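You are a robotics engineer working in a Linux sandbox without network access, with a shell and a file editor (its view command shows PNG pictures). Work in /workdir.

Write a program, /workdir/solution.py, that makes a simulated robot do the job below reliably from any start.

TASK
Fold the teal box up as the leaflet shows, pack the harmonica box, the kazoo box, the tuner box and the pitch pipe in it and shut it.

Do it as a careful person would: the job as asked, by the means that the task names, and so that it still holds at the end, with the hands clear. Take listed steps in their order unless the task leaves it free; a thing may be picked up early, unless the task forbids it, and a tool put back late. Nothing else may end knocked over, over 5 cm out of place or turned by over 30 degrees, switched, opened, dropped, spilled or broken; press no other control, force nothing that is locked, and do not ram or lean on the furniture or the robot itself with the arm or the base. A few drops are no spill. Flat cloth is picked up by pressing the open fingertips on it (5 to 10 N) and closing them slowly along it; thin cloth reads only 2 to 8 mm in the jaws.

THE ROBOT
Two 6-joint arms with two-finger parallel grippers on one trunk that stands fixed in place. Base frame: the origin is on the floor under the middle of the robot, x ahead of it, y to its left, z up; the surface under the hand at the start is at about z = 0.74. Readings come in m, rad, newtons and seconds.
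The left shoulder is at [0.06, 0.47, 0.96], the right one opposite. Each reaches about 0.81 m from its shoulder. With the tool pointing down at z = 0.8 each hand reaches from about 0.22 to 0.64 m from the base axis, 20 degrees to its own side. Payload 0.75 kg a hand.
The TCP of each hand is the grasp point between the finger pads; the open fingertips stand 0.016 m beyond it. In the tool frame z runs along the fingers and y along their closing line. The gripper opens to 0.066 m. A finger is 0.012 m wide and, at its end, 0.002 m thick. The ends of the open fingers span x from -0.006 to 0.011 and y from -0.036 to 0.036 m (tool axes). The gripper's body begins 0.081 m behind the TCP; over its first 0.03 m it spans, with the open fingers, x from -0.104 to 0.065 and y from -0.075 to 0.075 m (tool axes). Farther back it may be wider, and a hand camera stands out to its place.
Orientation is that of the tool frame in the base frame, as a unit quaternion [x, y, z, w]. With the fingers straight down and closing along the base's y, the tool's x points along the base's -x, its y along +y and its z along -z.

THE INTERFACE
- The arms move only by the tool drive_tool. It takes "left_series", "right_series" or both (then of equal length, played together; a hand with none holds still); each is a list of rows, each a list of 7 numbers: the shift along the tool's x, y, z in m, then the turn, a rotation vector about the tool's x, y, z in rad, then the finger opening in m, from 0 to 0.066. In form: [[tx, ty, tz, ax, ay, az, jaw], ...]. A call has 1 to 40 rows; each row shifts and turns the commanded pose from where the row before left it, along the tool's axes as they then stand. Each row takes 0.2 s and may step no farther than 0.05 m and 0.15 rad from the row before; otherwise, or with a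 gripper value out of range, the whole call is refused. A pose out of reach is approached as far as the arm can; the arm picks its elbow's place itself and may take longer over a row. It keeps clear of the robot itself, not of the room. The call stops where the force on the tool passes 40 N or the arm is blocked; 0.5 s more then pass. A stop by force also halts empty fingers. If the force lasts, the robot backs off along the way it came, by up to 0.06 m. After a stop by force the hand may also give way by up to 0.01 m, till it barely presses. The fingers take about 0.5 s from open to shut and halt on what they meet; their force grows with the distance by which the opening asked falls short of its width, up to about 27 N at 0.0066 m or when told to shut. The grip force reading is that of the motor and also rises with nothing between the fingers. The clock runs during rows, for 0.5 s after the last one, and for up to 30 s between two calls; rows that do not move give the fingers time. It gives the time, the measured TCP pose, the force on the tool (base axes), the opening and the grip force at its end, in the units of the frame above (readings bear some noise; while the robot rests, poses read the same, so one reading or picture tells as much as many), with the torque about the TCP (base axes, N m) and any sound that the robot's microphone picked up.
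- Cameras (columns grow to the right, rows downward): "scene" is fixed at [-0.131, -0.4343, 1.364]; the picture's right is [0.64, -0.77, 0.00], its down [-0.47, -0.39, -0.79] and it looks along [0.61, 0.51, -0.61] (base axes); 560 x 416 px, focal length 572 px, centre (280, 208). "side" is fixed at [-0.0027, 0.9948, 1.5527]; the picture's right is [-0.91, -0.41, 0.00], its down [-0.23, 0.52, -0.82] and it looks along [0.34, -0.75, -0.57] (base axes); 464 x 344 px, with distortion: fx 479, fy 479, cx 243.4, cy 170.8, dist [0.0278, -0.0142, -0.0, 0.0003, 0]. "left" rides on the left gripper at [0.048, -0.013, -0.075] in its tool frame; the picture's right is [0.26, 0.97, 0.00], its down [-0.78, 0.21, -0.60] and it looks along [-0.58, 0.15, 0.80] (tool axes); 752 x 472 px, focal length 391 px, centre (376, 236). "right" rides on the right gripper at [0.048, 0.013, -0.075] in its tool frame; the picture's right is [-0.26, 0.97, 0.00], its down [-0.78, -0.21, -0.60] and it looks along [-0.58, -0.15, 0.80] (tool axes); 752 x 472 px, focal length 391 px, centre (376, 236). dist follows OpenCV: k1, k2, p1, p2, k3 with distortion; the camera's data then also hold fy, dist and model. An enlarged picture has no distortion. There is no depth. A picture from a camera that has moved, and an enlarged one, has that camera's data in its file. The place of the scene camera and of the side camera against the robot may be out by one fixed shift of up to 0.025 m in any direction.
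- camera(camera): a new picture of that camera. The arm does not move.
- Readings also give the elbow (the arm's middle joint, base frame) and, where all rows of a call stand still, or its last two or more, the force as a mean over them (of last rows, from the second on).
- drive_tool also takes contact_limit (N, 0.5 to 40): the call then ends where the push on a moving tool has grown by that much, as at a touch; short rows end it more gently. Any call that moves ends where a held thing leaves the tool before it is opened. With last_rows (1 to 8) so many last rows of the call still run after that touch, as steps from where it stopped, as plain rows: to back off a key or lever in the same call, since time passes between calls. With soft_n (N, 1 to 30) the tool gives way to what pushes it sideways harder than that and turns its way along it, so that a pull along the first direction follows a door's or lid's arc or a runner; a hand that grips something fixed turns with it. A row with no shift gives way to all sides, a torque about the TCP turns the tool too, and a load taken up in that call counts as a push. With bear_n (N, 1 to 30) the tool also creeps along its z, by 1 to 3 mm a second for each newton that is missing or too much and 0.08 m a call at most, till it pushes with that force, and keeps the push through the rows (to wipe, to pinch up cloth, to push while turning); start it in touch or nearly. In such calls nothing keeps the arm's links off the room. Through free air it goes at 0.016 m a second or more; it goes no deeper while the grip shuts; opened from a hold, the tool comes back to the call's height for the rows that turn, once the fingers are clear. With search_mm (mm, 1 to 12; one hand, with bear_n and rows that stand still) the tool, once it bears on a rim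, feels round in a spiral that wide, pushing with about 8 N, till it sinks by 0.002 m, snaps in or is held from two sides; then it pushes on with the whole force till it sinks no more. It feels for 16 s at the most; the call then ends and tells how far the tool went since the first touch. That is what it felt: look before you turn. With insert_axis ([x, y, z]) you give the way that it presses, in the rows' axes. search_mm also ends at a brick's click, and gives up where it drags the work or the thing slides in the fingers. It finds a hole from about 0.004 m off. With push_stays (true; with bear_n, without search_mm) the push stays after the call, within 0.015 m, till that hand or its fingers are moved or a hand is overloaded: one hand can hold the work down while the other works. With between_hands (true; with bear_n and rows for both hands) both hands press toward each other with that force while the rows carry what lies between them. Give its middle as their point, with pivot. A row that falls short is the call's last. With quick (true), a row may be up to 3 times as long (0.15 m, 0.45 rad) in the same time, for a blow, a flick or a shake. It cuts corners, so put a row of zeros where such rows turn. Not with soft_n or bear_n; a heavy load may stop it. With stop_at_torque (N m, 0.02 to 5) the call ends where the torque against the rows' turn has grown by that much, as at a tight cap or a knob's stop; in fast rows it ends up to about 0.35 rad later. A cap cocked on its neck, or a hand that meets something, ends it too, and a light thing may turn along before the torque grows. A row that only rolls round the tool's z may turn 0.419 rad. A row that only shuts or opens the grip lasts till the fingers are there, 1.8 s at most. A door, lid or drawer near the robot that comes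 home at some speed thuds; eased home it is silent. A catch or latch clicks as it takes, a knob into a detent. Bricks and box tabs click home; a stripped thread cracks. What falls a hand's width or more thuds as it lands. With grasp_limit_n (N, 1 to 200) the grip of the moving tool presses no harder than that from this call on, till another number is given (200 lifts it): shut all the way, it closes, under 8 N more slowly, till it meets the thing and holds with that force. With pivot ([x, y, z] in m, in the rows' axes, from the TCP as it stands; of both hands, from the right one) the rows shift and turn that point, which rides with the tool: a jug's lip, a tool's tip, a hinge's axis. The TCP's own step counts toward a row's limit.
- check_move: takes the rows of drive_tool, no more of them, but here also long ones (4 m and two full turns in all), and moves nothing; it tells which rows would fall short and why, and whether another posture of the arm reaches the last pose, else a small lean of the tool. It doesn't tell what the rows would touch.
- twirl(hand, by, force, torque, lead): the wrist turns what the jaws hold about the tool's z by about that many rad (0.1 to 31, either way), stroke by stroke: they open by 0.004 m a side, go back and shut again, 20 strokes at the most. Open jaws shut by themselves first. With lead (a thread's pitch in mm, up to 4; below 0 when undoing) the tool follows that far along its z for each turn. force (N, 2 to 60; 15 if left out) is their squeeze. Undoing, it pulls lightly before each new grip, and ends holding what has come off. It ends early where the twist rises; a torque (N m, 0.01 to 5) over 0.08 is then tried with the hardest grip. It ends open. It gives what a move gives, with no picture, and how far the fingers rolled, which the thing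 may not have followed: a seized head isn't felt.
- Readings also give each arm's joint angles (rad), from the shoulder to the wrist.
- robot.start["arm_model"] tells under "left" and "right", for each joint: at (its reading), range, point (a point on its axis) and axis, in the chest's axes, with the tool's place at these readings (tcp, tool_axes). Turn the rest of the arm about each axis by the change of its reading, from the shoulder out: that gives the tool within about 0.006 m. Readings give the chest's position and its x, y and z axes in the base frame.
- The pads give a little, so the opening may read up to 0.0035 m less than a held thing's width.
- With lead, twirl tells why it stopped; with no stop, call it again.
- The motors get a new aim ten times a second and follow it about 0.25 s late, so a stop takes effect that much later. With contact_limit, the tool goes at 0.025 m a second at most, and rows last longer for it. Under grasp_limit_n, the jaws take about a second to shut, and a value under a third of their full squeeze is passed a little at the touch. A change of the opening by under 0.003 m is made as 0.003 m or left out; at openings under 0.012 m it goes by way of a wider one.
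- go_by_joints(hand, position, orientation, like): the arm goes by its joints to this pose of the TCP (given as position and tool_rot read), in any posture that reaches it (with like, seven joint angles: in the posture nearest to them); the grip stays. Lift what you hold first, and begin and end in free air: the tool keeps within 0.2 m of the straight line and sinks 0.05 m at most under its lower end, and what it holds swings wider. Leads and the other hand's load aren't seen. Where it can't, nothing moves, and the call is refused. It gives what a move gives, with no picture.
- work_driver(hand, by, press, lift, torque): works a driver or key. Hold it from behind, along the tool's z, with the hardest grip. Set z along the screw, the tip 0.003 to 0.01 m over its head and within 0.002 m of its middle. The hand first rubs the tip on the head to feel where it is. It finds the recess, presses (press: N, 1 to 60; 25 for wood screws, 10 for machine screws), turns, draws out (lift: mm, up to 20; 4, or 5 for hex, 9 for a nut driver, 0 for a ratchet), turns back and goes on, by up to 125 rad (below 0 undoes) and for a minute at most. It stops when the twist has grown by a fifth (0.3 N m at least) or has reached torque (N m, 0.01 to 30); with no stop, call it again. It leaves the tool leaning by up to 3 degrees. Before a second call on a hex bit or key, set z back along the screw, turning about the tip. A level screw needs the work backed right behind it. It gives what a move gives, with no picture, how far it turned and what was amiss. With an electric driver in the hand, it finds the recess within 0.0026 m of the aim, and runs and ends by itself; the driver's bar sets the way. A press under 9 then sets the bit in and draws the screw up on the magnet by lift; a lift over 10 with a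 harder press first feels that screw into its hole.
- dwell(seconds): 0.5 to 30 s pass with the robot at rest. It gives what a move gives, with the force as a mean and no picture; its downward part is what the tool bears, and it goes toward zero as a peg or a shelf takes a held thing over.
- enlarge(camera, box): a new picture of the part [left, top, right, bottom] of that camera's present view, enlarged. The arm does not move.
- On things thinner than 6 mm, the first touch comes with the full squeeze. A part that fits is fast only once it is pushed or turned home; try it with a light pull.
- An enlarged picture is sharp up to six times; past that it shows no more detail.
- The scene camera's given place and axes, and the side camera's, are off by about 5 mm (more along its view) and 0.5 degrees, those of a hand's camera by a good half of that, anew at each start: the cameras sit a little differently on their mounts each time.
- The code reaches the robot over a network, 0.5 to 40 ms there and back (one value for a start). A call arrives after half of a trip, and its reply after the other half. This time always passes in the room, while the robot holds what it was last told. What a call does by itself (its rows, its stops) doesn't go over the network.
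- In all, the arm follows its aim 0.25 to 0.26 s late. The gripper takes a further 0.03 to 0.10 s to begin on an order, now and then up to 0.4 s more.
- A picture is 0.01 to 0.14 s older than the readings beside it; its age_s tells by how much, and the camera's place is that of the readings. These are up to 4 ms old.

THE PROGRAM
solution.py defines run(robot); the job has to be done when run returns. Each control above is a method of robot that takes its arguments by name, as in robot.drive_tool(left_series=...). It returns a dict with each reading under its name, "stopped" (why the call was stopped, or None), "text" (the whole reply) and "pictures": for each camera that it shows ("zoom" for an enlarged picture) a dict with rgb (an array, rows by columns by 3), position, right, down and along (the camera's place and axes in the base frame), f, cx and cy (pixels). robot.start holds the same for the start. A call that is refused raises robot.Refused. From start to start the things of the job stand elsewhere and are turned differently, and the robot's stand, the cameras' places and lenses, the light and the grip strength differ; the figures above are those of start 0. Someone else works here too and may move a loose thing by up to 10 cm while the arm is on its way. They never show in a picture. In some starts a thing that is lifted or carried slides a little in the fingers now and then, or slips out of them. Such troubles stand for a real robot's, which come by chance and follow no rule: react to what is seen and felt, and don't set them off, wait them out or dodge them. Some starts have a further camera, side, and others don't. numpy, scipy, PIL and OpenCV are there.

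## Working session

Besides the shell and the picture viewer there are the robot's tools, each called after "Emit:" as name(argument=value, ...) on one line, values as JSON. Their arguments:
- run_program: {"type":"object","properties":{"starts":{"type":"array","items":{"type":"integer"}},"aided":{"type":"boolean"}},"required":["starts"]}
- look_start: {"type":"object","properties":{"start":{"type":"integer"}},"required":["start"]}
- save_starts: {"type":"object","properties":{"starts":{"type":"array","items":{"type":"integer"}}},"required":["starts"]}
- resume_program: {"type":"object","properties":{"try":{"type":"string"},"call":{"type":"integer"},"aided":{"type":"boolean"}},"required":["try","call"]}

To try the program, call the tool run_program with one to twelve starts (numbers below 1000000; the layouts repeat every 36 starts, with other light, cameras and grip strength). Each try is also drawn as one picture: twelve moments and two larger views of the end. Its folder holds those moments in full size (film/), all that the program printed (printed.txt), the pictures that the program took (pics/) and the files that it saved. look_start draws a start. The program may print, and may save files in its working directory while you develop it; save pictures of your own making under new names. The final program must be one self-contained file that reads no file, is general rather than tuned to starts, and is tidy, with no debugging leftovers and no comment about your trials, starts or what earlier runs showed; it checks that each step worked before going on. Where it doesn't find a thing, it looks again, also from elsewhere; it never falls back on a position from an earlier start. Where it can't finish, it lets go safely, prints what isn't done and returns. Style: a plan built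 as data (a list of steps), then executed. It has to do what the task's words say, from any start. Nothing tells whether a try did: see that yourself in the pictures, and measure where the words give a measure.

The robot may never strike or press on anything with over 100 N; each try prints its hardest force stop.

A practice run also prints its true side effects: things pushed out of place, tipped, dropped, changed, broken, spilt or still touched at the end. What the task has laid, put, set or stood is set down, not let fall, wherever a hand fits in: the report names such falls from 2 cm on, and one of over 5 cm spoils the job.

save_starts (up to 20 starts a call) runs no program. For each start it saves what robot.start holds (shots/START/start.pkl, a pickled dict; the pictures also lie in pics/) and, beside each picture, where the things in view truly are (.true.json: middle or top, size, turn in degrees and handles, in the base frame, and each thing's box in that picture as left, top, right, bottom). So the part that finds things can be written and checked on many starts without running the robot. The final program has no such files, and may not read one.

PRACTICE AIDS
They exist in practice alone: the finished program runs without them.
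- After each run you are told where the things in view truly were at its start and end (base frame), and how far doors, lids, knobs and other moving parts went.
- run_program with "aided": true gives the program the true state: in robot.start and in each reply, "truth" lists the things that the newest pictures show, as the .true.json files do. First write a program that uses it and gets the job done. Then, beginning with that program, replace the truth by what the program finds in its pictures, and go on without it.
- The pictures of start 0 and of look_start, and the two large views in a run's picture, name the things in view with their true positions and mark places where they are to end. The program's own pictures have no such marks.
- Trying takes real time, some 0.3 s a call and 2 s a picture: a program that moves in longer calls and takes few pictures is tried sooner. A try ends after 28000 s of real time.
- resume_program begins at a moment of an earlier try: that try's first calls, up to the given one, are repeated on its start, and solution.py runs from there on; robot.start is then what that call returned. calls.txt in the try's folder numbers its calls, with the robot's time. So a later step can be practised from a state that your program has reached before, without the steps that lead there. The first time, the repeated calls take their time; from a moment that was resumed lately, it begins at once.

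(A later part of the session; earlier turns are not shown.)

```bash
cd /workdir && sed -n 431,840p job.py
```

```text
    def span(self, u, angle, lean):
        """Opening at which the outer finger touches the panel, the inner one standing at u."""
        d = self.face(angle, np.linspace(0, self.length, 100)) - [[u], [3.5]]
        depth, width = np.array([sin(lean), cos(lean)]) @ d, np.array([-cos(lean), sin(lean)]) @ d
        return (width - TAPER * depth)[depth >= min(0, depth[-1])].max()

    def lean_for(self, u, angle, depth):
        d = self.face(angle, self.length) - [u, 3.5]
        return atan2(d[1], -d[0]) - np.degrees(np.arcsin(min(1, depth / np.hypot(*d))))

    def stand(self, u, lean, press):
        """Set the inner finger down and press; gives the push to ask for from now on."""
        self.job.go('left', self.mark(1, u, 62, lean, 66))
        self.move(self.mark(1, u, 11, lean, 66))
        self.job.settle('left')
        self.move(self.mark(1, u, 3.5, lean, 66, pace=0.004), self.mark(1, u, 3.5, lean, 66, push=(0, press)))
        self.job.touched = self.tip(1)[1] - 3.2  #D
        self.F.p[2] += np.clip(self.tip(1)[1] - 3.2, -4, 4) / 1000
        self.move(self.mark(1, u, 3.5, lean, 66, push=(0, press)))
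        return press + np.clip(press + 6 - self.job.last['left_ft_force'][2], -5, 5)

    def stroke(self, start, goal):
        """Catch the edge on the outer finger and roll about the inner one; gives the angle that should remain."""
        edge = self.face(start, self.length)
        depth, lean0 = max(edge[1] - 3.5, -1), np.interp(start, [2, 12], [-2.3, 0])
        press = self.stand(61 + edge[0], lean0, 17 * self.need)
        u = self.tip(1)[0]
        g = self.span(u, start, lean0)
        jaws = 62.9, g - 3, g - 6.1, g - np.interp(start, [12, 30], [9.2, 6.1])
        self.move(*[self.mark(1, u, 3.5, lean0, max(jaw, g), jaw, (2, press)) for jaw in jaws],
                  grasp_limit_n=self.need * np.interp(start, [3, 12, 30], [10, 7, 6]))
        log('    touch z %.1f press %.0f F %.0f u %.1f gap %.1f of %.1f grip %.0f' % (self.job.touched, press, self.job.last['left_ft_force'][2], self.tip(1)[0] - u, self.job.gap('left'), g, self.job.last['left_grip_force']))  #D
        self.F = self.F.sub(self.tip(-1)[0] - (u - g + 0.7) if start < 25 else self.tip(1)[0] - u, 0, 0)
        u = self.tip(1)[0]
        angles = np.r_[np.arange(start, goal, 2), goal]
        leans = np.array([self.lean_for(u, a, depth) for a in angles])
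        leans -= (leans[0] - lean0) * np.clip(1 - (angles - start) / 30, 0, 1)
        way = np.array([(a, lean, self.span(u, a, lean)) for a, lean in zip(angles, leans)])
        way = way[np.logical_and.accumulate((leans <= 42) & (angles <= leans + 86))]
        cost = np.r_[0, np.cumsum(np.maximum(np.abs(np.diff(way[:, 1])) / 4, np.diff(way[:, 0]) / 6))]
        rows = zip(*[np.interp(np.linspace(0, cost[-1], int(np.ceil(cost[-1])) + 1)[1:], cost, column) for column in way.T])
        self.stopped = self.move(*[self.mark(1, u, 3.5, lean, g, g - np.interp(a, [30, 70, 110], [16, 8, 3]), (2, press + 0.05 * lean), 0.04)
                                   for a, lean, g in rows])
        self.job.state('  fold %.0f' % way[-1, 0], 'gap %.1f of %.1f' % (self.job.gap('left'), way[-1, 2]))  #D
        rest, u = rest_after(way[-1, 0]), self.tip(1)[0]
        back = [w for w in way[::-3] if w[0] >= rest - 8]
        self.move(*[self.mark(1, u, 3.5, lean, min(66, g + 2), None, (0, np.interp(a, [rest, rest + 20], [3, 8])))
                    for a, lean, g in back], self.mark(1, u, 11, back[-1][1], min(66, back[-1][2] + 4)))
        self.move((None, None, OPEN), (self.job.arm['left'].target()[0] + 0.05 * UP,))
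        return rest

    def lay(self, start, goal):
        """Take the panel by its edge, bear down on it and lay it over; gives the angle that should remain."""
        r, lean0, rest = self.length - 9, max(-10, start - 86), rest_after(goal)

        def lean(a):
            return np.clip(a - 84, lean0, np.interp(a, [150, 170], [42, 20]))

        def on(a, push, gap=2):
            return self.mark(-1, *self.face(a, r), lean(a), gap, gap if gap > 2 else 0, push)

        def load(a):
            return np.interp(a, [75, 100, 130, 145, 165], [1, 4, 5, 6, 3]), np.interp(a, [70, 95, 125, 145], [5, 14, 15, 20])

        def ease(a):
            return 0, load(a)[1] * np.interp(a, [rest, rest + 25, goal], [0.2, 0.65, 0.8])

        self.job.go('left', self.mark(0, self.face(start, self.length)[0] + 3, self.length + 14, lean0, 36))
        self.move(self.mark(0, *(self.face(start, r) + [1.5, 0]), lean0, 30))
        self.job.settle('left')
        self.move(on(start, (0, 0)), on(start, (0, 0)), grasp_limit_n=200)
        if 'held thing' in (self.move(*[on(a, load(a)) for a in np.linspace(start, 132, 14)], holding=True) or ''):
            raise Failed('the panel slips from the fingers')
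        self.move(*[on(a, load(a), np.interp(a, [132, 138], [6, 15])) for a in np.linspace(132, goal, 10)])
        self.job.state('  laid %.0f' % goal)  #D
        self.move(*[on(a, ease(a), 15) for a in np.linspace(goal, 134, 5)], on(132, ease(132)), on(132, ease(132)))
        self.move(*[on(a, ease(a)) for a in np.linspace(132, rest, 12)])
        self.move(self.mark(0, *self.face(rest, r), lean(rest), 36), self.mark(0, 0, self.length + 20, 0, 36))
        return rest


def side_fork(job, sx, box):
    return Fork(job, box.sub(96.5 * sx, 0, 90 + 90 * sx), -sx)


def crease(job, name, fork_at, stroked, wanted, farthest=125, laid=0):
    """Bend a panel, stroke by stroke and at last by laying it over, till it stays at the wanted angle."""
    before, firmer, stopped = -90, 1, False
    for _ in range(12):
        fork = fork_at(job.box)
        spot = job.box.local(fork.F.at(-10, 0, 15))
        job.inspect('left', spot, name, heading=fork.F.yaw - job.box.yaw - 90 * fork.flip)
        fork, angle = fork_at(job.box), job.angle(name)
        if angle >= wanted:
            return
        if stopped:
            firmer = max(firmer - 0.12, 0.7)
        elif angle < before + 2:
            firmer, stroked = min(firmer + 0.1, 1.45 / fork.need), stroked - 4 * (laid > 0)
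        before = angle
        fork.need *= firmer
        job.expect({name: (angle + 15, 15)})
        if angle < stroked:
            rest = fork.stroke(0, 38) if angle < 3.5 else fork.stroke(angle, farthest)
        else:
            rest, laid, wanted = fork.lay(angle, laid), min(laid + 6, 172), wanted - 1.5
        stopped = fork.stopped
        job.stir()
        job.expect({name: (max(angle, rest - 5), 9)})
        if 'side' in name and rest > 70:
            job.expect({name.replace('side', ear): (-6, 7) for ear in ('front ear', 'back ear')})
    raise Failed('the %s does not stay bent' % name)


def raise_side(job, sx):
    if sx < 0 and job.angle('left side') < 30:
        draw_near(job)
    crease(job, SIDE[sx] + 'side', lambda box: side_fork(job, sx, box), 57, 80.5, laid=152)


def bend_inner_wall(job):
    crease(job, 'inner wall', lambda box: Fork(job, box.sub(0, -124.6, 90), 1, 53.7), 11, 11, 88)


def fold_wing(job, sx):
    crease(job, SIDE[sx] + 'lid wing', lambda box: Fork(job, box.sub(92.5 * sx, 211, 90 + 90 * sx), -sx, 39.5, 1.25), 50, 86, laid=166)


def fold_flap(job):
    crease(job, 'lid flap', lambda box: Fork(job, box.sub(0, 267.5, -90), -1, 39.8, 1.3), 48, 48, 108)


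# ---- the ears and the front ----

def swing_ear(job, sx):
    """Grip a front ear from above and swing it in, while the right hand holds the blank."""
    name, wall = SIDE[sx] + 'front ear', SIDE[sx] + 'side'

    def on(a, gap, higher=0):
        def axes(tilt, a):
            up, inward = np.array([sx * cos(tilt), 0, sin(tilt)]), np.array([-sx * sin(tilt), 0, cos(tilt)])
            return up, np.array([0, -cos(a), 0]) + sin(a) * inward
        tilt = np.interp(a, [-8, 70], [side, min(side + 3, 86)])
        up, x = axes(np.interp(a, [-8, 70], [87, tilt]), min(a, 145))
        R = box.R @ np.array([sx * x, np.cross(-up, sx * x), -up]).T
        up, out = axes(tilt, a)
        return tcp(box.at(*([sx * 96.5, -73.3, 1.5 + higher] + 29 * up + 35 * out)), R), R, gap / 1000

    for goal in (155, 160, 165, None):
        job.inspect('left', (sx * 85, -85, 25), name, wall, height=100, heading=-60)
        box, start, side = job.box, job.angle(name), job.angle(wall)
        if start > 68:
            return job.park('left')
        if goal is None:
            raise Failed('the %s springs back' % name)
        job.park('left')
        hold(job, 'right', box.at(-sx * 70, -165), 10)
        job.go('left', on(start, 36, 45))
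        job.move('left', on(start, 36, 24))
        job.settle('left')
        job.move('left', on(start, 36, -3), on(start, 36), on(start, 0), on(start, 0), on(start, 0, 4), grasp_limit_n=200)
        job.move('left', *[on(a, 0, 4) for a in np.linspace(start, goal, 24)])
        job.state('  swung', 'gap %.1f' % job.gap('left'))  #D
        rest = rest_after(goal)
        job.move('left', *[on(a, 0, 4) for a in np.linspace(goal, rest, 10)])
        job.move('left', on(rest, 0), on(rest, 26), on(rest, 26), on(rest, 26, 45))
        job.park('left')
        job.rise('right')
        job.park('right')
        job.stir()
        job.expect({name: (rest - 5, 12)})


def front_section(wall, top, inner, r):
    """Outer face of the front wall, the wall top and the inner wall up to r, in the front's section."""
    p, points = np.array([0, 1.5]), []
    for angle, length in ((wall, 48.1), (wall + top, 6.9), (wall + top + inner, r)):
        along, out = np.array([-cos(angle), sin(angle)]), np.array([-sin(angle), -cos(angle)])
        points += [p + 1.5 * out + u * length * along for u in np.linspace(0, 1, 25)]
        p = p + length * along
    return np.array(points)


def push_front_over(job, box, wall, top):
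    """The right fingertips take the front up and over while the left hand holds the floor down."""
    F, leaning = box.sub(-66, -76.5, 90), box.R @ Rx(-25) @ Rz(-90) @ DOWN
    heading = max(F.yaw - 12, job.heading('right', F.p) + 11)

    def anchor(z, push=0, pace=None):
        return tcp(box.at(-45, 15, z), leaning), leaning, 0, -push * UP, pace

    def on(u, z, tilt, push=(0, 0), corner=1):
        R = Rz(heading) @ Ry(-tilt) @ Rz(180) @ DOWN
        return F.at(u, 0, z) - R @ [0.002 + 0.005 * corner, 0, 0.016], R, 0, F.R @ [push[0], 0, -push[1]]

    def under(wall, top, inner, depth, tilt, inward=0, down=0, clear=0):
        total = wall + top + inner
        slope, corner = min(180 - total, 73 + tilt), np.sign(180 - tilt - total)
        spot = front_section(wall, top, inner, 46.8)[-1] - (depth + 5 - 5 * corner) * np.array([cos(slope), sin(slope)])
        return on(*(spot + clear * np.array([-sin(slope), cos(slope)])), tilt, (inward, down), corner)

    def follow(keys):
        for pair in zip(keys, keys[1:]):
            job.move('right', *[under(*key) for key in between(pair, 6)])
            job.state('  up %d,%d' % tuple(pair[1][:2]), job.felt('right'))  #D

    def lift_edge(u, depth):
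        """Slide the fingertips along the table under the low edge, and bend the front up till they fit well under it."""
        z = job.bear('right', lambda z, push=0, pace=None: (*on(u - 23, z, 25, (0, push), -1), pace), 0, 0, 60)
        job.move('right', (*on(u - 9, z + 1.5, 25, corner=-1), 0.007))
        job.state('  under', job.felt('right'))  #D
        follow([(wall, top, 0, depth, 25, 0, 0), (wall + 14, top + 19, 9, depth, 28, 2, -2), (42, top + 18, 8, depth, 30, 2, -1),
                (16, top + 2, 0, depth, 25, 0, 0)])

    job.bear('left', anchor, 4, 23, 86)
    edge, depth = front_section(wall, top, 0, 46.8)[-1], 20
    if edge[1] < 23:
        lift_edge(edge[0], edge[1] - 6)
        wall, top = 15, top + 2
        edge = front_section(wall, top, 0, 46.8)[-1]
        job.move('right', on(edge[0] - 20, edge[1] - 14, 25))
    else:
        job.go('right', on(min(-50, edge[0] - 14), 70 + wall, 25))
    first = (wall, top, 0, depth, 25, 0, 0)
    job.move('right', under(*first, 14) if wall + top > 75 else on(edge[0] - 14, edge[1] - depth + 4, 25))
    job.settle('right')
    job.move('right', under(*first))
    more = next((more for more in range(0, 12, 2) if job.can('right', [under(89, 86, 10, depth, 40 + more)], 0.02)), 12)
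    top = min(top + 16, 78)
    upright = 87, max(55, top + 4), 9, depth, 43 + more / 2, 3, 4
    follow([first, (min(wall + 26, 72), top, 6, depth, 32, 4, -1), (88, top, 6, depth, 45, 4, 0), upright])
    if job.too_high('right') < -9:
        raise Failed('the fingertips have missed the front')
    follow([upright, (84, 84, 10, depth, 40 + more, -1, 8)])
    job.move('left', STILL, anchor(16))
    job.freeze('right', 3)


def pinched(job):
    """Where the box is while the left hand pinches its front."""
    job.expect_box(Frame(job.tip('left'), job.box.yaw).sub(-66, 73, 0), 0.005)
    job.expect(FRONT_SHUT)
    job.gaze('right', job.box.at(-70, -60, 30), 120)
    job.look('right')
    job.park('right')
    return job.box


def curl_inner_wall(job):
    """The left hand takes the front over from the right one, rolls the inner wall down and squeezes it home."""
    box = job.box
    job.move('left', (box.at(-30, 45, 85),), (box.at(20, 45, 90),), (box.at(20, 20, 110), box.R @ DOWN, OPEN))
    for shift in (0.005, 0.015):
        job.stir(shift)
        job.expect(FRONT_HELD)
        if job.look('left'):
            break
    job.expect(FRONT_AJAR[2])
    box = job.box
    fork, clicks = Fork(job, box.sub(66, -76.5, 90), 1), job.clicks

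    def on(wall, top, inner, lean, clear, down, higher=0):
        P = front_section(wall, top, inner, 24)
        d = (P - P[-1]).T
        depth, width = np.array([sin(lean), cos(lean)]) @ d, np.array([-cos(lean), sin(lean)]) @ d
        span = (width - TAPER * depth)[depth >= -1].max()
        return fork.mark(1, P[-1, 0], P[-1, 1] + higher, lean, span + max(clear, 0), span + clear, (0, down))

    def astride(lean, gap, z, jaw, down=0):
        depth = (51 - z) / cos(lean) - gap * sin(lean)
        return fork.mark(1, -1.5 + (gap + TAPER * depth) * cos(lean) - depth * sin(lean), z, lean, gap, jaw, (0, down))

    def seat():
        fork.move(astride(5, job.gap('left'), 14, 0))
        fork.move(astride(16, job.gap('left'), 12, 0, 8))
        job.state('  seat', 'gap %.1f z %.1f' % (job.gap('left'), fork.tip(1)[1]))  #D

    keys = [(89, 78, 8, -16, 8, 0), (88, 82, 10, -16, 1, 5.5), (85, 84, 10, -16, 0, 6.5), (87, 90, 20, -5, 0, 9),
            (88, 90, 34, 0, -2, 10), (90, 90, 52, 9, -4, 7.5)]
    fork.move((box.at(66, 10, 125), fork.mark(0, 0, 0, 5, 0)[1], 0.04))
    job.snap(), job.state('  freed', job.felt('right'))  #D
    fork.move(on(*keys[0], 50), on(*keys[0], 18))
    job.settle('left')
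    job.snap(), job.state('  above', job.felt('right'))  #D
    fork.move(on(*keys[0]), *[on(*key) for key in between(keys[:2], 4)], grasp_limit_n=200)
    job.snap(), job.state('  taken', 'gap %.1f %s %s' % (job.gap('left'), job.felt('left'), job.felt('right')))  #D
    job.rise('right', 0.018)
    job.move('right', (job.arm['right'].target()[0] + box.R @ [-0.02, -0.07, 0.04],))
    job.park('right')
    for attempt in range(3):
        fork.move(*[on(*key) for key in between([keys[1], (85 - 3 * attempt, *keys[2][1:])], 3)])
        job.state('  eased', 'gap %.1f' % job.gap('left'))  #D
        fork.move(*[on(*key) for key in between(keys[2:], 5)])
        job.state('  down', 'z %.1f' % fork.tip(1)[1])  #D
        if fork.tip(1)[1] < 36:
            break
        fork.move(*[on(*key) for key in between(keys[:0:-1], 2)])
    else:
        raise Failed('the inner wall catches on the ears')
    for _ in range(5):
        job.state('  curl', 'gap %.1f' % job.gap('left'))  #D
        gap = job.gap('left')
        if gap < 12:
            break
        fork.move(*[astride(16, gap + 3, 12, gap + 3)] * 2)
        job.state('  low', 'z %.1f' % fork.tip(1)[1])  #D
        fork.move(*[astride(16 - 11 * u, max(9, gap - 12 * u), 12 + 4 * u, 0) for u in np.linspace(0, 1, 7)])
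    if not 5 < job.gap('left') < 12:
        raise Failed('the fingers do not have both walls between them')
    seat()
    for aside in (5, 8, 2):
        if job.clicks > clicks:
            break
        pin(job, pinched(job).sub(0, aside, 0), -60, 53, 29, 62)
        job.state('  pinned', job.felt('right')), job.snap()  #D
        fork.move(astride(16, 16, 12, 16), *[astride(2, 13, 14, 13)] * 2)
        job.settle('left', 0.004, 2)
        job.state('  loose', job.felt('left'))  #D
        if job.clicks == clicks:
            fork.move(*[astride(2, 9, 14, 0)] * 2)
            seat()
        unpin(job)
    p, R = job.arm['left'].target()
    upright = fork.mark(0, 0, 0, 0, 0)[1]
    fork.move((p, R, 0.016, np.zeros(3)), (p, R, 0.03), (p + 0.008 * UP, upright, OPEN), (None,), (p + 0.085 * UP,))


def front_state(wall, inner, sides, ears):
    return {'front wall': wall, 'inner wall': inner, 'left side': sides, 'right side': sides, 'left front ear': ears, 'right front ear': ears}


FRONT_SHUT = front_state((90, 2), (179, 3), (89, 2), (90, 1))
FRONT_HELD = front_state((85, 4), (100, 10), (87, 4), (91, 4))
FRONT_AJAR = [front_state((wall, 12), (inner, 15), (80, 5), (79, 6)) for wall, inner in ((10, 18), (45, 45), (45, 80), (52, 112))]


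def front_is_shut(job):
    return job.angle('front wall') > 82 and job.angle('inner wall') > 168


def close_front(job):
    if not front_is_shut(job):
        job.inspect('left', (0, -115, 20), 'front wall', 'inner wall', height=110, heading=0)
        box, wall, top = job.box, job.angle('front wall'), job.angle('inner wall')
        job.expect(FRONT_AJAR[1])
        try:
            push_front_over(job, box, wall, top)
            job.snap()  #D
            curl_inner_wall(job)
        except (Failed, Unreachable, job.robot.Refused) as trouble:
            job.trouble(trouble)  #D
            let_go(job)
    job.stir()
    job.tell('left', (0, -80, 30), 130, FRONT_SHUT, *FRONT_AJAR)
    job.inspect('left', (0, -75, 30), 'front wall', height=110, heading=0)
    if not front_is_shut(job):
        raise Failed('the inner wall is not in its slots')


def seat_tabs(job):
    """Press the wall top flat, which drives the tabs home."""
    box = job.box
    R = box.R @ Rz(-90) @ DOWN

    for x in (53, -53):
        job.bear('left', lambda z, push=0, pace=None: (tcp(box.at(x, -72.5, z), R), R, 0, -push * UP, pace), 52, 29, 30)
        job.rise('left', 0.03)
    job.stir(0.001)
    job.inspect('left', (0, -75, 30), 'front wall', height=110, heading=0)
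    if job.angle('front wall') < 82:
        raise Failed('the front wall has sprung open')


def pin(job, box, x, height=51, force=17, tilt=40):
    """The right fingertips hold the box down by its wall top."""
    R = box.R @ Rz(75) @ Ry(-tilt) @ DOWN

    def on(z, push=0, pace=None):
        return box.at(x, -73, z) - R @ [0.007, 0, 0.016], R, 0, -push * UP, pace
    job.bear('right', on, height, force, 40)


def unpin(job):
    job.rise('right', 0.06)
    job.park('right')


def sweep_ear(job, sx, wanted=85.5):
    """Push a back ear round with the shut fingertips."""
    name = SIDE[sx] + 'back ear'

    def on(a, z=33, clear=0):
        along, out = np.array([-sx * sin(a), cos(a)]), np.array([sx * cos(a), sin(a)])
        R = box.R @ DOWN
        return tcp(box.at(*(np.array([96.5 * sx, 73.3]) + 38 * along + (12 + clear) * out), z), R), R, 0

    for goal in (173, 176, 179, None):
        job.inspect('left', (sx * 85, 80, 25), name, height=100, heading=-60)
        box, start = job.box, job.angle(name)
        if start > (wanted if goal else 84):
            return
        if goal is None:
            raise Failed('the %s springs back' % name)
        pin(job, box, 20)
        job.go('left', on(start, 85, 7))
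        job.move('left', on(start, 56, 7))
        job.settle('left')
        job.move('left', on(start, 33, 7), *[on(a) for a in np.linspace(start, goal, 2 + int((goal - start) / 9))])
        job.state('  swept')  #D
        job.move('left', *[on(a) for a in np.linspace(goal, 82, 8)], on(82, 85))
```

```bash
cd /workdir && sed -n 841,1250p job.py
```

```text
        unpin(job)
        job.stir()
        job.expect({name: (86, 10)})


# ---- the back and the lid ----

def back_section(wall, lid, flap, r, off=1.5):
    """A point r along the flap, off from its middle toward its outer face, in the box's y and z."""
    def along(a):
        return np.array([cos(a), sin(a)])
    return [76.5, 1.5] + 48 * along(wall) + 143 * along(wall + lid) + r * along(wall + lid + flap) + off * along(wall + lid + flap - 90)


def lid_state(wall, lid, flap):
    return {'back wall': wall, 'lid': lid, 'lid flap': flap}


LID_SHUT = lid_state((88, 3), (92, 4), (87, 3))
LID_AJAR = [lid_state((wall, 10), (lid, 12), (flap, 10)) for wall, lid, flap in ((45, 10, 55), (45, 40, 62), (70, 50, 62), (85, 75, 90))]
BACK_OPEN = [{'back wall': (wall, 8), 'lid': (lid, 4 + lid / 5)} for wall, lid in ((32, 1), (22, 18), (8, 38), (2, 1))]


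def raise_back(job):
    """Lift the lid by its flap, then get the fingertips under it and push the back wall upright."""
    job.inspect('left', (0, 230, 30), 'lid flap', height=130, heading=0)
    box, flap = job.box, job.angle('lid flap')
    fork, R = Fork(job, box.sub(0, 0, -90), -1), box.R @ Rx(-50) @ Rz(-90) @ DOWN

    def on(wall, lid, bent, gap, r=20):
        y, z = back_section(wall, lid, bent, r, 0)
        return fork.mark(0, -y, z, wall + lid + bent - 90, gap)

    def under(wall, radius, push=0):
        P = box.at(10, 76.5 + radius * cos(wall), 1.5 + radius * sin(wall))
        return P - R @ [-0.005, 0, 0.016], R, 0, box.R @ [0, -push * sin(wall), push * cos(wall)]

    def lift():
        y, held = back_section(0, 0, flap, 22, 0)[0], max(flap, 58)
        job.go('left', fork.mark(0, -y, 90, -25, 50))
        fork.move(fork.mark(0, -y, 55, -25, 50))
        job.settle('left')
        fork.move(fork.mark(0, 3 - y, 22, -25, 50))
        fork.move(on(0, 0, held, 0), on(0, 0, held, 0), grasp_limit_n=200)
        keys = [(0, 0, held), (22, 8, flap), (62, 6, flap - 10), (24, 0, flap)]
        fork.move(*[on(*key, 0) for key in between(keys[:3], 6)], holding=True)
        job.state('  lifted', 'gap %.1f' % job.gap('left'))  #D
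        fork.move(*[on(*key, 0) for key in between(keys[2:], 6)], on(24, 0, flap, 45), on(24, 0, flap, 45), on(24, 0, flap, 45, 70))
        job.state('  lowered')  #D

    pin(job, box, 10)
    if back_section(job.angle('back wall'), job.angle('lid'), 0, 0)[1] < 50:
        lift()
    job.go('left', under(32, 270))
    job.move('left', under(12, 215), under(12, 170))
    job.move('left', *[under(*key) for key in between([(12, 170, 0), (50, 170, 2), (96, 168, 2)], 6)])
    job.state('  upright')  #D
    job.move('left', *[under(*key) for key in between([(96, 168, 2), (30, 170, 0)], 8)], under(30, 240))
    job.park('left')
    unpin(job)
    job.stir()
    job.tell('right', (0, 60, 30), 130, *BACK_OPEN)
    job.inspect('right', (0, 60, 30), 'back wall', 'lid', height=130)
    if job.angle('back wall') < 15:
        job.park('right')
        for sx in SIDE:
            sweep_ear(job, sx, 88)
        raise Failed('the back wall has not risen')


def shut_lid(job):
    """The left hand brings the lid over; the right one bends the flap in and presses the lid home."""
    job.inspect('right', (0, 60, 30), 'back wall', 'lid', height=130)
    job.park('right')
    box, wall, lid, flap, x = job.box, job.angle('back wall') - 8, job.angle('lid'), job.angle('lid flap'), -20
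    R, across = box.R @ Rx(40) @ DOWN, np.array([cos(40), sin(40)])

    def left(P, push=(0, 0, 0), pace=None, tilt=40, jaw=0.06):
        Q = box.R @ Rx(-tilt) @ Rz(90) @ DOWN
        return tcp(box.at(*P), Q), Q, jaw, box.R @ push, pace

    def on_lid(wall, lid, clear=0):
        a = wall + lid
        tilt = np.interp(a, [100, 140], [55, 48])
        spot = back_section(wall, lid, 0, -28, 1.5 + 5 * abs(cos(a - tilt)) + clear)
        return left((38, *spot), 2 * np.array([0, -sin(a), cos(a)]), None, tilt, 0)

    def right(middle, push=(0, 0)):
        return tcp(box.at(x, *middle), R), R, 0.031, box.R @ [0, *push]

    def astride(lid, bent, inward=0, down=0, clear=0):
        return right(back_section(90, lid, bent, 19) + 16.5 * across + clear * np.array([-sin(40), cos(40)]), (inward, -down))

    def tuck(keys, more=0):
        job.both(*zip(*[(left((x, 82 - more, 42), (0, -key[2], 0)), astride(*key)) for key in between(keys, 4)]))
        job.state('  tuck', 'left %.1f miss %s' % (box.local(job.tip('left'))[1], (1000 * box.R.T @ (job.arm['right'].target()[0] - job.arm['right'].pose()[0])).round(1)))  #D
        return job.too_high('right')

    def pressing(y, z, gap, down):
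        Q = box.R @ Rx(22) @ DOWN
        return tcp(box.at(x, y, z), Q, 1, gap / 1000), Q, gap / 1000, -down * UP, 0.005

    def bring_over():
        pin(job, box, 20)
        start = on_lid(wall, lid)
        job.go('left', (start[0] + box.R @ [0, 0.05, 0.09], *start[1:3]))
        job.move('left', (start[0] + box.R @ [0, 0.03, 0],), start)
        keys = [(wall, lid), (max(wall, 60), lid + 4), (90, min(lid + 10, 53)), (90, 53)]
        job.move('left', *[on_lid(*key) for key in between(keys, 5)])
        job.state('  over')  #D
        job.move('right', STILL, (job.arm['right'].target()[0] + box.R @ [0, -0.04, 0.025],), right((-130, 130)), astride(54, flap, clear=18))
        job.settle('right')
        job.move('right', astride(54, flap), astride(55, flap + 8, 0, 1), astride(56, flap + 16, 1, 2))
        job.state('  both')  #D
        job.move('left', on_lid(90, 54, 20), left((35, 70, 140)), left((20, 110, 80)), left((x, 100, 42)))

    def tuck_flap():
        tuck([(56, flap + 16, 1, 2), (60, 92, 4, 3), (66, 118, 6, 3)])
        more = np.clip(box.local(job.tip('left'))[1] - 83, 0, 8)
        for _ in range(3):
            if tuck([(66, 118, 6, 3), (76, 114, 6, 3), (81, 104, 5, 3)], more) < 5:
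                break
            more += 3
            tuck([(78, 110, 5, 3), (66, 118, 6, 2)], more)
        job.both([left((x, 82, 42))], [pressing(-37, 75, 31, 2), pressing(-38, 75, 46, 2), *[pressing(-39, 75, 62, 2)] * 2])
        job.state('  opened')  #D

    tucked = wall + lid > 152
    if tucked:
        job.go('left', left((x, 110, 110)))
        job.move('left', left((x, 100, 42)))
    else:
        job.expect(LID_AJAR[1])
        bring_over()
    job.settle('left')
    job.move('left', left((x, 82, 42), pace=0.006))
    job.state('  behind')  #D
    if tucked:
        job.go('right', pressing(-39, 100, 62, 0))
    else:
        tuck_flap()
    job.both([left((x, 82, 42), pace=0.001), left((x, 79, 42), (0, -2, 0), 0.001)], [pressing(-42, 51, 62, 8)])
    job.state('  pressed', 'tip %s' % box.local(job.tip('right', 1)).round(1))  #D
    job.move('left', left((x, 100, 42)), left((0, 110, 100)))
    job.rise('right', 0.06)
    job.park('left', 'right')
    job.stir()
    job.expect({'left lid wing': (91, 3), 'right lid wing': (91, 3)})
    job.tell('left', (0, 20, 50), 200, LID_SHUT, *LID_AJAR)
    job.park('left')
    job.inspect('right', (0, 0, 30), 'lid', height=180)
    job.park('right')
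    if job.angle('back wall') + job.angle('lid') < 175:
        raise Failed('the lid stands open')


# ---- the goods ----

# Width, length and height (mm), the colour to go by, the place in the box, how far the hand may lean there,
# and how far before its middle the thing is gripped.
GOODS = {'harmonica box': ((34, 108, 23), hue_score(0, 18), (53, 5), 33, 8),
         'kazoo box': ((30, 100, 22), hue_score(57, 14), (7, 5), 33, 8),
         'tuner box': ((44, 62, 22), hue_score(220, 22), (-46, 31), 33, 17),
         'pitch pipe': ((48, 48, 19), metal_score, (-46, -30), 18, 0)}


def in_box(job, p):
    return (np.abs(job.box.local(p)[:2]) < [96, 76]).all()


def resting_at(job, p, yaw):
    """The frame of a thing that lies at p: on the board, in the box or on the table."""
    return Frame(p, yaw, TABLE + (0.003 if in_box(job, p) else 0.008 * (overlap(job, p[None]) > -5)))


def spot_good(job, name, views, near, radius, turns, cell):
    """Where a thing is in the views, or None."""
    size, score = GOODS[name][:2]
    solid, yaws = near.solid(*size), np.arange(-turns, turns + 1, 1500 * cell)
    if size[0] == size[1]:
        solid, yaws = near.all([(24 * cos(a), 24 * sin(a), size[2]) for a in range(0, 360, 15)]), [0]
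    for view in views:
        for ground in (job.board.solid(300, 130, 8), job.box.solid(190, 150, 45)):
            view.paint(view.coloured_ground, ground, 1)
        view.paint(view.open, job.box.sub(0, -73, 0).solid(197, 10, 51), 0, 7)
    shift, yaw, merit = match(views, [solid], score, near.at(0, 0, size[2]), radius, yaws, cell)
    found = resting_at(job, near.p + shift, near.yaw + yaw)
    job.report_good(name, found, merit, cell)  #D
    return found if merit > 0.3 else None


def find_good(job, name):
    """Look over the board and round about it, then closely at the thing."""
    size = GOODS[name][0]
    for wide in (0, 1, 2):
        if wide or not job.goods.get(name):
            spots = [job.board.at(x, y) for x in (-90, 90) for y in ((-90, 90) if wide else (0,))] + [job.box.p] * (wide > 0)
            views = []
            for P in spots:
                job.gaze('right', P, 190 + 30 * wide, job.heading('right', P) + 50 * (wide > 1), -5)
                views.append(job.view('right'))
            middle = resting_at(job, job.board.p + (job.box.p - job.board.p) * 0.3 * (wide > 0), 0)
            found = [spot_good(job, name, some, middle, 0.2 + 0.07 * wide, 90, 0.004) for some in [views] + [[view] for view in views]]
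            job.goods[name] = next((F for F in found if F), None)
        for _ in range(3):
            near = job.goods[name]
            if near is None:
                break
            heading = job.heading('right', near.p)
            near = Frame(near.p, heading - 90 if size[0] == size[1] else (near.yaw - heading + 160) % 180 - 160 + heading, near.p[2])
            job.gaze('right', near.at(0, 0, size[2]), 105, near.yaw + 90, -10)
            view = job.view('right')
            found = spot_good(job, name, [view], near, 0.12, 90, 0.004)
            job.goods[name] = found = found and spot_good(job, name, [view], found, 0.012, 9, 0.001)
            if found and np.linalg.norm(found.p - near.p) < 0.02 and abs(found.yaw - near.yaw) < 20:
                return found
    raise Failed('cannot find the ' + name)


def astride_good(F, tilt, z=0, gap=0, pace=None):
    R = F.R @ Rx(tilt) @ Rz(90) @ DOWN
    return tcp(F.at(0, 0, 8 + z), R), R, min(66, gap) / 1000, None, pace


def over_wall(F):
    return 78 - 1000 * (F.p[2] - TABLE)


def least_tilt(job, F, spare=0.018):
    return next((tilt for tilt in range(0, 46, 3)
                 if job.can('right', [astride_good(F, tilt, z) for z in (0, over_wall(F))], spare)), 90)


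def grip_for(job, here):
    """The most upright grip that reaches a thing, turned against it if need be; gives its frame and tilt."""
    toward = np.sign(job.heading('right', here.p) - 90 - here.yaw)
    for spare in (0.018, 0.01, 0.003):
        for skew, most in ((0, 30), (10, 33), (20, 45), (27, 45)):
            grip = here.sub(0, 0, toward * skew)
            tilt = least_tilt(job, grip, spare)
            if tilt <= most:
                return grip, tilt
    return None, 90


def take(job, size, grip, tilt, misses):
    """Grip a thing and lift it; tells whether it is held. After a miss the fingers keep closer to it."""
    wide = size[0] + (14 if in_box(job, grip.p) else (26, 14, 8)[misses % 3])
    job.go('right', astride_good(grip, tilt, over_wall(grip), wide))
    job.move('right', astride_good(grip, tilt, 25, wide))
    job.settle('right')
    job.move('right', astride_good(grip, tilt, 0, wide, 0.012))
    if grip.local(job.tip('right'))[2] < size[2] - 5:
        job.move('right', *[astride_good(grip, tilt)] * 2, grasp_limit_n=200)
        job.state('  gripped', 'tilt %d gap %.1f grip %.0f' % (tilt, job.gap('right'), job.last['right_grip_force']))  #D
        if 15 < job.gap('right') < size[0] + 6:
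            job.move('right', astride_good(grip, tilt, over_wall(grip)), holding=True)
            return job.gap('right') > 15
    job.move('right', astride_good(grip, tilt, 4, wide), astride_good(grip, tilt, over_wall(grip), wide))
    return False


def set_down(job, there, tilt):
    """Lower what is held and let go of it, unless it is lost on the way."""
    job.move('right', astride_good(there, tilt, 28), holding=True)
    job.settle('right')
    job.move('right', astride_good(there, tilt, 5, 0, 0.012), astride_good(there, tilt, 0, 0, 0.003), holding=True)
    loose = job.gap('right') + 7
    job.move('right', *[astride_good(there, tilt, 0, loose)] * 2, astride_good(there, tilt, 25, loose, 0.012),
             astride_good(there, tilt, over_wall(there) + 10, loose))


def place_in_box(job, name):
    there = job.box.sub(*GOODS[name][2], 0)
    return Frame(there.p, there.yaw, TABLE + 0.003)


def lies_right(job, name, found):
    size, there = GOODS[name][0], place_in_box(job, name)
    off, turned = there.local(found.p), abs((found.yaw - there.yaw + 90) % 180 - 90) * (size[0] != size[1])
    room = min(10, GOODS[name][2][1] - size[1] / 2 + 59)
    return abs(off[0]) + size[1] / 2 * sin(turned) < 13 and -room < off[1] < 18


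def stays_put(job):
    """Whether the left camera, posted behind the lid, still finds the box where it was."""
    before = job.box
    job.stir(0.002)
    return job.look('left') and np.linalg.norm(job.box.p - before.p) < 0.02


def pack(job, name):
    """Bring a thing to its place in the box; tells whether it got there.

    One that lies far away is first set down where another one lay. One that is hemmed in is left till the others are gone."""
    (size, _, _, steepest, before), misses = GOODS[name], 0
    job.inspect('left', (0, 80, 30), height=220, heading=-90)
    for attempt in range(6):
        here = find_good(job, name)
        if lies_right(job, name, here) or (attempt > 2 and in_box(job, here.p)):
            return True
        grip, tilt = grip_for(job, here.sub(0, -before, 0))
        if grip is None:
            if in_box(job, here.p):
                return True
            raise Failed('the %s is out of reach' % name)
        there = place_in_box(job, name).sub(0, -before, 0)
        needed = min(least_tilt(job, there), max(steepest, least_tilt(job, there, 0.004)))
        if needed > steepest + 9:
            raise Failed('the box is out of reach')
        stages = [F for F in job.cleared if least_tilt(job, F) < tilt - 6]
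        direct = tilt <= steepest + 6 or attempt > 1 or not stages
        if not direct:
            there = min(stages, key=lambda F: least_tilt(job, F)).sub(0, -before, 0)
        if not take(job, size, grip, max(tilt, needed - 4) if direct else tilt, misses):
            misses += 1
            continue
        tilt = max(needed, min(tilt, steepest)) if direct else tilt
        job.travel('right', astride_good(there, tilt, over_wall(there)), holding=True)
        if job.gap('right') < 15:
            job.goods[name] = resting_at(job, job.tip('right'), here.yaw)
            continue
        if direct and not stays_put(job):
            job.go('right', astride_good(grip, tilt, over_wall(grip)))
            set_down(job, grip, tilt)
            raise Failed('the box is not where it was')
        set_down(job, there, tilt)
        job.goods[name] = there.sub(0, before, 0)
        if direct and not in_box(job, here.p):
            job.cleared.append(here)
    return False


def check_goods(job):
    job.inspect('right', (0, 0, 20), height=130)
    view = job.view('right')
    for name in GOODS:
        found = spot_good(job, name, [view], place_in_box(job, name), 0.06, 90, 0.003)
        if not (found and in_box(job, found.p)) and not pack(job, name):
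            raise Failed('the %s does not get into the box' % name)
    job.park('left')


# What is done, where the box has to stand for it, and how.
PLAN = [
    ('find the blank', None, find_blank),
    ('sight the left hand', None, calibrate, 'left'),
    ('sight the right hand', None, calibrate, 'right'),
    ('find the board', None, find_board),
    ('raise the left side', None, raise_side, -1),
    ('raise the right side', FOR_SIDE, raise_side, 1),
    ('turn the left front ear in', FOR_EARS, swing_ear, -1),
    ('turn the right front ear in', FOR_EARS, swing_ear, 1),
    ('bend the inner wall', None, bend_inner_wall),
    ('raise the front wall and roll the inner wall over', FOR_FRONT, close_front),
    ('press the tabs home', None, seat_tabs),
    ('turn the left back ear in', FOR_LID, sweep_ear, -1),
    ('turn the right back ear in', None, sweep_ear, 1),
    ('fold the left wing', None, fold_wing, -1),
    ('fold the right wing', None, fold_wing, 1),
    ('fold the flap', None, fold_flap),
    ('raise the back wall', FOR_PACKING, raise_back),
    *[('pack the ' + name, STILL_THERE, pack, name) for name in GOODS],
    ('see that all is packed', STILL_THERE, check_goods),
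    ('shut the lid', STILL_THERE, shut_lid)]
TRIES = 4


def let_go(job):
    """Open the hands a little, lift them clear and park them."""
    for hand in HANDS:
        try:
            if np.linalg.norm(job.arm[hand].pose()[0] - PARK[hand][0]) > 0.03:
                job.sync(hand)
                job.play({hand: [(job.arm[hand].goal, min(OPEN, job.gap(hand) / 1000 + 0.016), np.zeros(3))] * 2})
                job.rise(hand, max(0.01, TABLE + 0.15 - job.tip(hand)[2]))
                job.park(hand)
        except (Failed, Unreachable, job.robot.Refused) as trouble:
            print('The %s hand cannot go to its parking place: %s' % (hand, trouble))


def carry_out(job, place, step, *args):
    """Do one step; when it fails, clear the hands, find the box anew and try again."""
    for attempt in range(TRIES):
        try:
            if attempt and job.board:
                job.stir(0.008)
                job.inspect('left', (0, -20, 20), height=170)
                job.park('left')
            if place:
                carry(job, *place)
            return step(job, *args)
        except (Failed, Unreachable, job.robot.Refused) as trouble:
            job.trouble(trouble)  #D
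            let_go(job)
            if attempt == TRIES - 1:
                raise Failed(trouble)


def run(robot):
    job = Job(robot)
    for k, (what, place, step, *args) in enumerate(PLAN):
        try:
            carry_out(job, place, step, *args)
        except Failed as trouble:
            print('Could not %s: %s. Not done: %s.' % (what, trouble, '; '.join(entry[0] for entry in PLAN[k:])))
            return
    print('The box is folded, packed and shut.')
```

```bash
cd /workdir && sed -n 175,241p tmp/L12.txt | cut -c1-260
```

```text
901 look69 l 95/95 FL=50 | FL=50~0.7 sd1.1
901 == 16 raise the back wall box 411,136,6 LS=89 RS=89 FW=89 LF=90 RF=90 LB=94 RB=92 WT=80 IW=99 FL=50 LW=90 RW=91 
    place [0.33 0.18] -15 cost 401 slack [-10, -10, -9, 40]
905 look70 l 179/179 | LS=89~0.3 sd0.5
918 look71 l 182/182 box 330,182,-14 | LS=89~0.3 sd0.7
922 look72 l 173/173 | FL=49~0.8 sd0.6
930   bears right z 52.2 push 17 F [ 1.  1. 31.]
938   lifted tilt2 BW=56 WT=90 IW=90 LID=11 FL=43 gap 1.8
943   lowered BW=22 LID=-1 FL=50 
951   upright BW=88 LID=12 
    tell [np.int64(224), np.int64(190), np.int64(178), np.int64(194)]
971 look74 r 248/248 BW=41 WT=81 IW=98 LID=-1 | BW=41~1.0 LID=-1~1.2 sd1.3
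971 == 17 pack the harmonica box box 330,183,-14 LS=89 RS=89 FW=89 BW=41 LF=90 RF=90 LB=94 RB=92 WT=81 IW=98 FL=49 LW=90 RW=91 
    place [0.33 0.18] -15 cost 401 slack [-10, -10, -9, 40]
975 look75 l 241/241 |  sd0.7
992   gripped tilt 38 gap 33.0 grip 27
997 look79 l 226/226 |  sd0.9
1005 == 18 pack the kazoo box box 335,179,-12 LS=89 RS=89 FW=89 BW=41 LF=90 RF=90 LB=94 RB=92 WT=80 IW=99 FL=49 LW=90 RW=91 
    place [0.33 0.18] -15 cost 401 slack [-10, -10, -9, 40]
1006 look81 l 222/222 |  sd0.7
1022   gripped tilt 32 gap 29.0 grip 27
1027 look85 l 211/211 |  sd0.9
1035 == 19 pack the tuner box box 335,179,-12 LS=89 RS=89 FW=89 BW=41 LF=90 RF=90 LB=94 RB=92 WT=80 IW=99 FL=49 LW=90 RW=91 
    place [0.33 0.18] -15 cost 401 slack [-10, -10, -9, 40]
1036 look87 l 238/238 |  sd0.7
1053   gripped tilt 35 gap 43.0 grip 27
1058 look91 l 227/227 |  sd0.9
   SOUND TOUCH rightcam/wall top t1061 [[0.34, 0.42, 0.98], [0.29, 0.2, 0.77]]
1066 == 20 pack the pitch pipe box 334,181,-12 LS=89 RS=89 FW=89 BW=41 LF=90 RF=90 LB=94 RB=92 WT=80 IW=99 FL=49 LW=90 RW=91 
    place [0.33 0.18] -15 cost 401 slack [-10, -10, -9, 40]
1067 look93 l 243/243 |  sd0.7
1081   gripped tilt 20 gap 46.3 grip 27
1087 look97 l 236/236 |  sd0.9
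   STOP force 42 row 1/5  [ 1.21  1.02  0.65  0.06  1.06 -0.15]
    astray right [55.315 74.759 -7.876]
   STOP force 13 row 1/20  [ 1.22  1.03  0.65  0.06  1.06 -0.15]
1094 TROUBLE pack:1787 | find_good:1699 | gaze:832 | go:841 Failed('the right arm was stopped on its way')
   STOP force 47 row 1/25  [ 1.22  0.96  0.59  0.06  1.2  -0.14]
    astray right [-31.411 428.978 -43.697]
   STOP force 14 row 1/39  [ 1.21  0.96  0.6   0.06  1.2  -0.14]
   STOP force 42 row 8/8 leftd405/rightd405=53.3,11.7 [ 0.82 -0.16  2.18 -0.03  1.13  0.31]
   SOUND TOUCH leftd405/rightd405 t1108 [[0.26, 0.27, 0.95], [0.28, 0.15, 0.9]]
    astray left [33.755 37.789  9.863]
   STOP force 20 row 5/12 leftd405/rightd405=23.9,7.3 [ 0.83 -0.15  2.18 -0.03  1.13  0.33]
1110 TROUBLE inspect:848 | gaze:832 | go:841 Failed('the left arm was stopped on its way')
   STOP force 43 row 1/2  [ 1.21  0.98  0.62  0.06  1.25 -0.13]
   STOP force 42 row 1/3  [ 1.21  0.98  0.62  0.06  1.25 -0.12]
1126 look98 l 213/213 |  sd0.8
    place [0.33 0.18] -15 cost 401 slack [-10, -10, -9, 40]
1132 look99 l 244/244 |  sd0.7
1137 == 21 see that all is packed box 334,180,-12 LS=89 RS=89 FW=89 BW=41 LF=90 RF=90 LB=94 RB=92 WT=80 IW=99 FL=49 LW=90 RW=91 
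    place [0.33 0.18] -15 cost 401 slack [-10, -10, -9, 40]
1138 look101 r 133/133 |  sd1.2
1143 == 22 shut the lid box 334,181,-12 LS=89 RS=89 FW=89 BW=41 LF=90 RF=90 LB=94 RB=92 WT=80 IW=99 FL=49 LW=90 RW=91 
    place [0.33 0.18] -15 cost 401 slack [-10, -10, -9, 40]
1145 look103 r 172/172 | BW=41~0.4 LID=-1~0.6 sd1.3
1156   bears WT=83 IW=97 right z 52.3 push 17 F [-0. -1. 32.]
1165   over BW=90 WT=89 IW=90 LID=53 
1172   both BW=84 WT=82 IW=97 LID=62 FL=61 
1176   behind FL=65 
1178   tuck box 335,178,-12 LB=90 RB=89 LID=72 FL=104 left 84.5 miss [-0.6  1.8  1.3]
1180   tuck LID=85 FL=98 left 82.8 miss [-0.6  1.3  3.1]
1183   opened FL=91 
1184   pressed BW=89 LB=92 RB=92 LID=94 FL=85 tip [-20.5 -44.2  45.6]
    tell [np.int64(173), np.int64(280), np.int64(267), np.int64(194), np.int64(179)]
1204 look105 r 256/256 LB=90 RB=90 WT=79 IW=100 | LID=95~1.0 sd1.2
1209 == END box 335,177,-12 LS=90 RS=90 FW=89 BW=87 LF=90 RF=90 LB=90 RB=90 WT=79 IW=100 LID=94 FL=85 LW=90 RW=91 
```

```bash
cd /workdir && ls runs | tr '\n' ' '; echo; for d in runs/048_* runs/051_* runs/054_*; do echo $d $(grep -c . $d/log.txt) $(grep "== END" $d/log.txt | cut -c1-140); done; grep -n "STOP" lsim.py | head
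```

```text
002_start0 003_start0 004_start0 005_start0 006_start2 007_start2 008_start2 009_start2 010_start2 011_start2 012_start2 013_start2 014_start2 015_start2 016_start2 017_start2 018_start2 019_start2 020_start2 020_start38 021_start2 022_start2 023_start2 024_start2 025_start2 026_start2 027_start2 028_start2 029_start2 030_start2 031_start2 032_start2 033_start2 034_start2 035_start2 036_start2 037_start2 038_start2 039_start2 040_start2 041_start2 042_start2 043_start2 044_start0 044_start1 044_start3 044_start4 045_start0 045_start1 045_start3 045_start4 046_start1 047_start0 047_start1 047_start3 047_start4 048_start1 048_start12 048_start13 048_start16 048_start17 048_start3 048_start4 048_start5 048_start6 048_start7 048_start8 048_start9 049_start7 050_start1 050_start10 050_start11 050_start14 050_start15 050_start18 050_start2 050_start43 050_start48 050_start49 050_start52 050_start53 051_start11 051_start15 051_start19 051_start36 051_start39 051_start41 051_start42 051_start44 051_start45 051_start48 051_start53 051_start7 052_start19 053_start19 054_start10 054_start14 054_start16 054_start18 054_start2 054_start37 054_start40 054_start48 054_start49 054_start51 054_start53 054_start77 056_start40 057_start40 
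runs/048_start1 296 1552 == END box 339,38,-21 LS=90 RS=90 FW=89 BW=21 LF=90 RF=90 LB=82 RB=85 WT=92 IW=87 LID=58 FL=53 LW=92 RW=91
runs/048_start12 39 167 == END box 378,239,-8
runs/048_start13 158 1025 == END box 448,118,-1 LS=90 RS=90 FW=89 LF=90 RF=90 LB=84 RB=86 WT=93 IW=86 LW=90 RW=61
runs/048_start16 39 140 == END box 358,197,19
runs/048_start17 39 164 == END box 370,276,-1
runs/048_start3 314 1706 == END box 298,18,-30 LS=90 RS=90 FW=89 BW=9 LF=90 RF=90 LB=84 RB=82 WT=92 IW=88 LID=46 FL=56 LW=89 RW=93
runs/048_start4 247 1336 == END box 355,85,-20 LS=90 RS=90 FW=89 BW=87 LF=90 RF=90 LB=89 RB=89 WT=94 IW=85 LID=94 FL=86 LW=89 RW=89
runs/048_start5 249 1440 == END box 358,85,-20 LS=90 RS=89 FW=89 BW=90 LF=90 RF=90 LB=90 RB=90 WT=91 IW=88 LID=93 FL=87 LW=90 RW=94
runs/048_start6 242 1337 == END box 358,90,-19 LS=90 RS=90 FW=89 BW=89 LF=90 RF=90 LB=90 RB=90 WT=93 IW=86 LID=94 FL=86 LW=89 RW=94
runs/048_start7 254 1371 == END box 359,89,-18 LS=90 RS=89 FW=89 BW=89 LF=90 RF=90 LB=90 RB=90 WT=92 IW=88 LID=94 FL=86 LW=90 RW=92
runs/048_start8 245 1372 == END box 352,88,-20 LS=90 RS=90 FW=89 BW=88 LF=90 RF=90 LB=89 RB=89 WT=94 IW=85 LID=94 FL=85 LW=91 RW=94
runs/048_start9 252 1327 == END box 356,91,-19 LS=90 RS=90 FW=89 BW=89 LF=90 RF=90 LB=90 RB=90 WT=93 IW=86 LID=94 FL=86 LW=91 RW=92
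runs/051_start11 243 1316 == END box 357,80,-20 LS=90 RS=90 FW=89 BW=89 LF=90 RF=90 LB=90 RB=90 WT=92 IW=87 LID=93 FL=87 LW=90 RW=90
runs/051_start15 264 1440 == END box 365,83,-20 LS=90 RS=89 FW=89 BW=90 LF=90 RF=90 LB=90 RB=90 WT=92 IW=87 LID=93 FL=87 LW=93 RW=95
runs/051_start19 252 1377 == END box 358,81,-19 LS=90 RS=89 FW=89 BW=90 LF=90 RF=90 LB=90 RB=90 WT=92 IW=87 LID=93 FL=87 LW=90 RW=94
runs/051_start36 243 1376 == END box 357,85,-20 LS=90 RS=90 FW=89 BW=89 LF=90 RF=90 LB=90 RB=90 WT=92 IW=87 LID=93 FL=87 LW=91 RW=94
runs/051_start39 264 1483 == END box 353,86,-20 LS=90 RS=90 FW=89 BW=88 LF=90 RF=90 LB=89 RB=89 WT=93 IW=86 LID=94 FL=86 LW=90 RW=92
runs/051_start41 318 1692 == END box 363,103,-14 LS=90 RS=90 FW=89 BW=90 LF=90 RF=90 LB=90 RB=90 WT=91 IW=88 LID=93 FL=87 LW=91 RW=93
runs/051_start42 247 1341 == END box 366,85,-19 LS=90 RS=89 FW=89 BW=89 LF=90 RF=90 LB=90 RB=90 WT=92 IW=87 LID=93 FL=87 LW=90 RW=95
runs/051_start44 249 1411 == END box 354,86,-19 LS=90 RS=90 FW=89 BW=87 LF=90 RF=90 LB=89 RB=89 WT=93 IW=86 LID=94 FL=86 LW=90 RW=94
runs/051_start45 262 1474 == END box 356,93,-18 LS=90 RS=90 FW=89 BW=88 LF=90 RF=90 LB=89 RB=89 WT=94 IW=85 LID=94 FL=85 LW=91 RW=95
runs/051_start48 280 1400 == END box 366,281,1 LS=68 RS=64 FW=13 LF=76 RF=68 LB=-12 WT=20 IW=93
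runs/051_start53 298 1568 == END box 359,133,-20 LS=90 RS=90 FW=89 BW=88 LF=90 RF=90 LB=89 RB=89 WT=91 IW=88 LID=95 FL=85 LW=93 RW=92
runs/051_start7 243 1317 == END box 356,85,-19 LS=90 RS=90 FW=89 BW=88 LF=90 RF=90 LB=89 RB=89 WT=94 IW=85 LID=95 FL=85 LW=90 RW=96
runs/054_start10 94 530 == END box 306,225,-3 LS=81 RS=81 LF=-5 RF=-6 LB=-8 RB=-6
runs/054_start14 250 1348 == END box 361,81,-21 LS=90 RS=90 FW=89 BW=89 LF=90 RF=90 LB=90 RB=90 WT=93 IW=86 LID=94 FL=86 LW=90 RW=94
runs/054_start16 248 1337 == END box 358,79,-20 LS=90 RS=90 FW=89 BW=89 LF=90 RF=90 LB=90 RB=90 WT=92 IW=87 LID=93 FL=87 LW=89 RW=93
runs/054_start18 136 764 == END box 375,196,0 LS=89 RS=89 FW=90 LF=90 RF=90 LB=-8 RB=-10 WT=78 IW=101
runs/054_start2 250 1392 == END box 357,84,-21 LS=90 RS=90 FW=89 BW=90 LF=90 RF=90 LB=90 RB=90 WT=92 IW=87 LID=93 FL=87 LW=90 RW=95
runs/054_start37 279 1474 == END box 358,89,-19 LS=90 RS=90 FW=89 BW=89 LF=90 RF=90 LB=90 RB=90 WT=93 IW=86 LID=94 FL=86 LW=90 RW=96
runs/054_start40 197 1106 == END box 371,194,1 LS=81 RS=70 FW=13 LF=76 RF=54 LB=-6 WT=15 IW=69
runs/054_start48 252 1353 == END box 331,178,-15 LS=90 RS=90 FW=89 BW=88 LF=90 RF=90 LB=90 RB=90 WT=92 IW=87 LID=94 FL=86 LW=90 RW=94
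runs/054_start49 614 1696 == END box 299,199,-12 LS=75 RS=28 FW=13 LF=55 RF=75 LB=-7 RB=-4 WT=24 IW=46
runs/054_start51 250 1429 == END box 365,84,-19 LS=90 RS=90 FW=89 BW=90 LF=90 RF=90 LB=90 RB=90 WT=92 IW=87 LID=93 FL=87 LW=92 RW=95
runs/054_start53 137 794 == END box 342,239,5 LS=71 RS=80 LF=31 RF=77 LB=-9 RB=-5 WT=12
runs/054_start77 247 1322 == END box 358,85,-20 LS=90 RS=90 FW=89 BW=90 LF=90 RF=90 LB=90 RB=90 WT=91 IW=88 LID=93 FL=88 LW=89 RW=92
```

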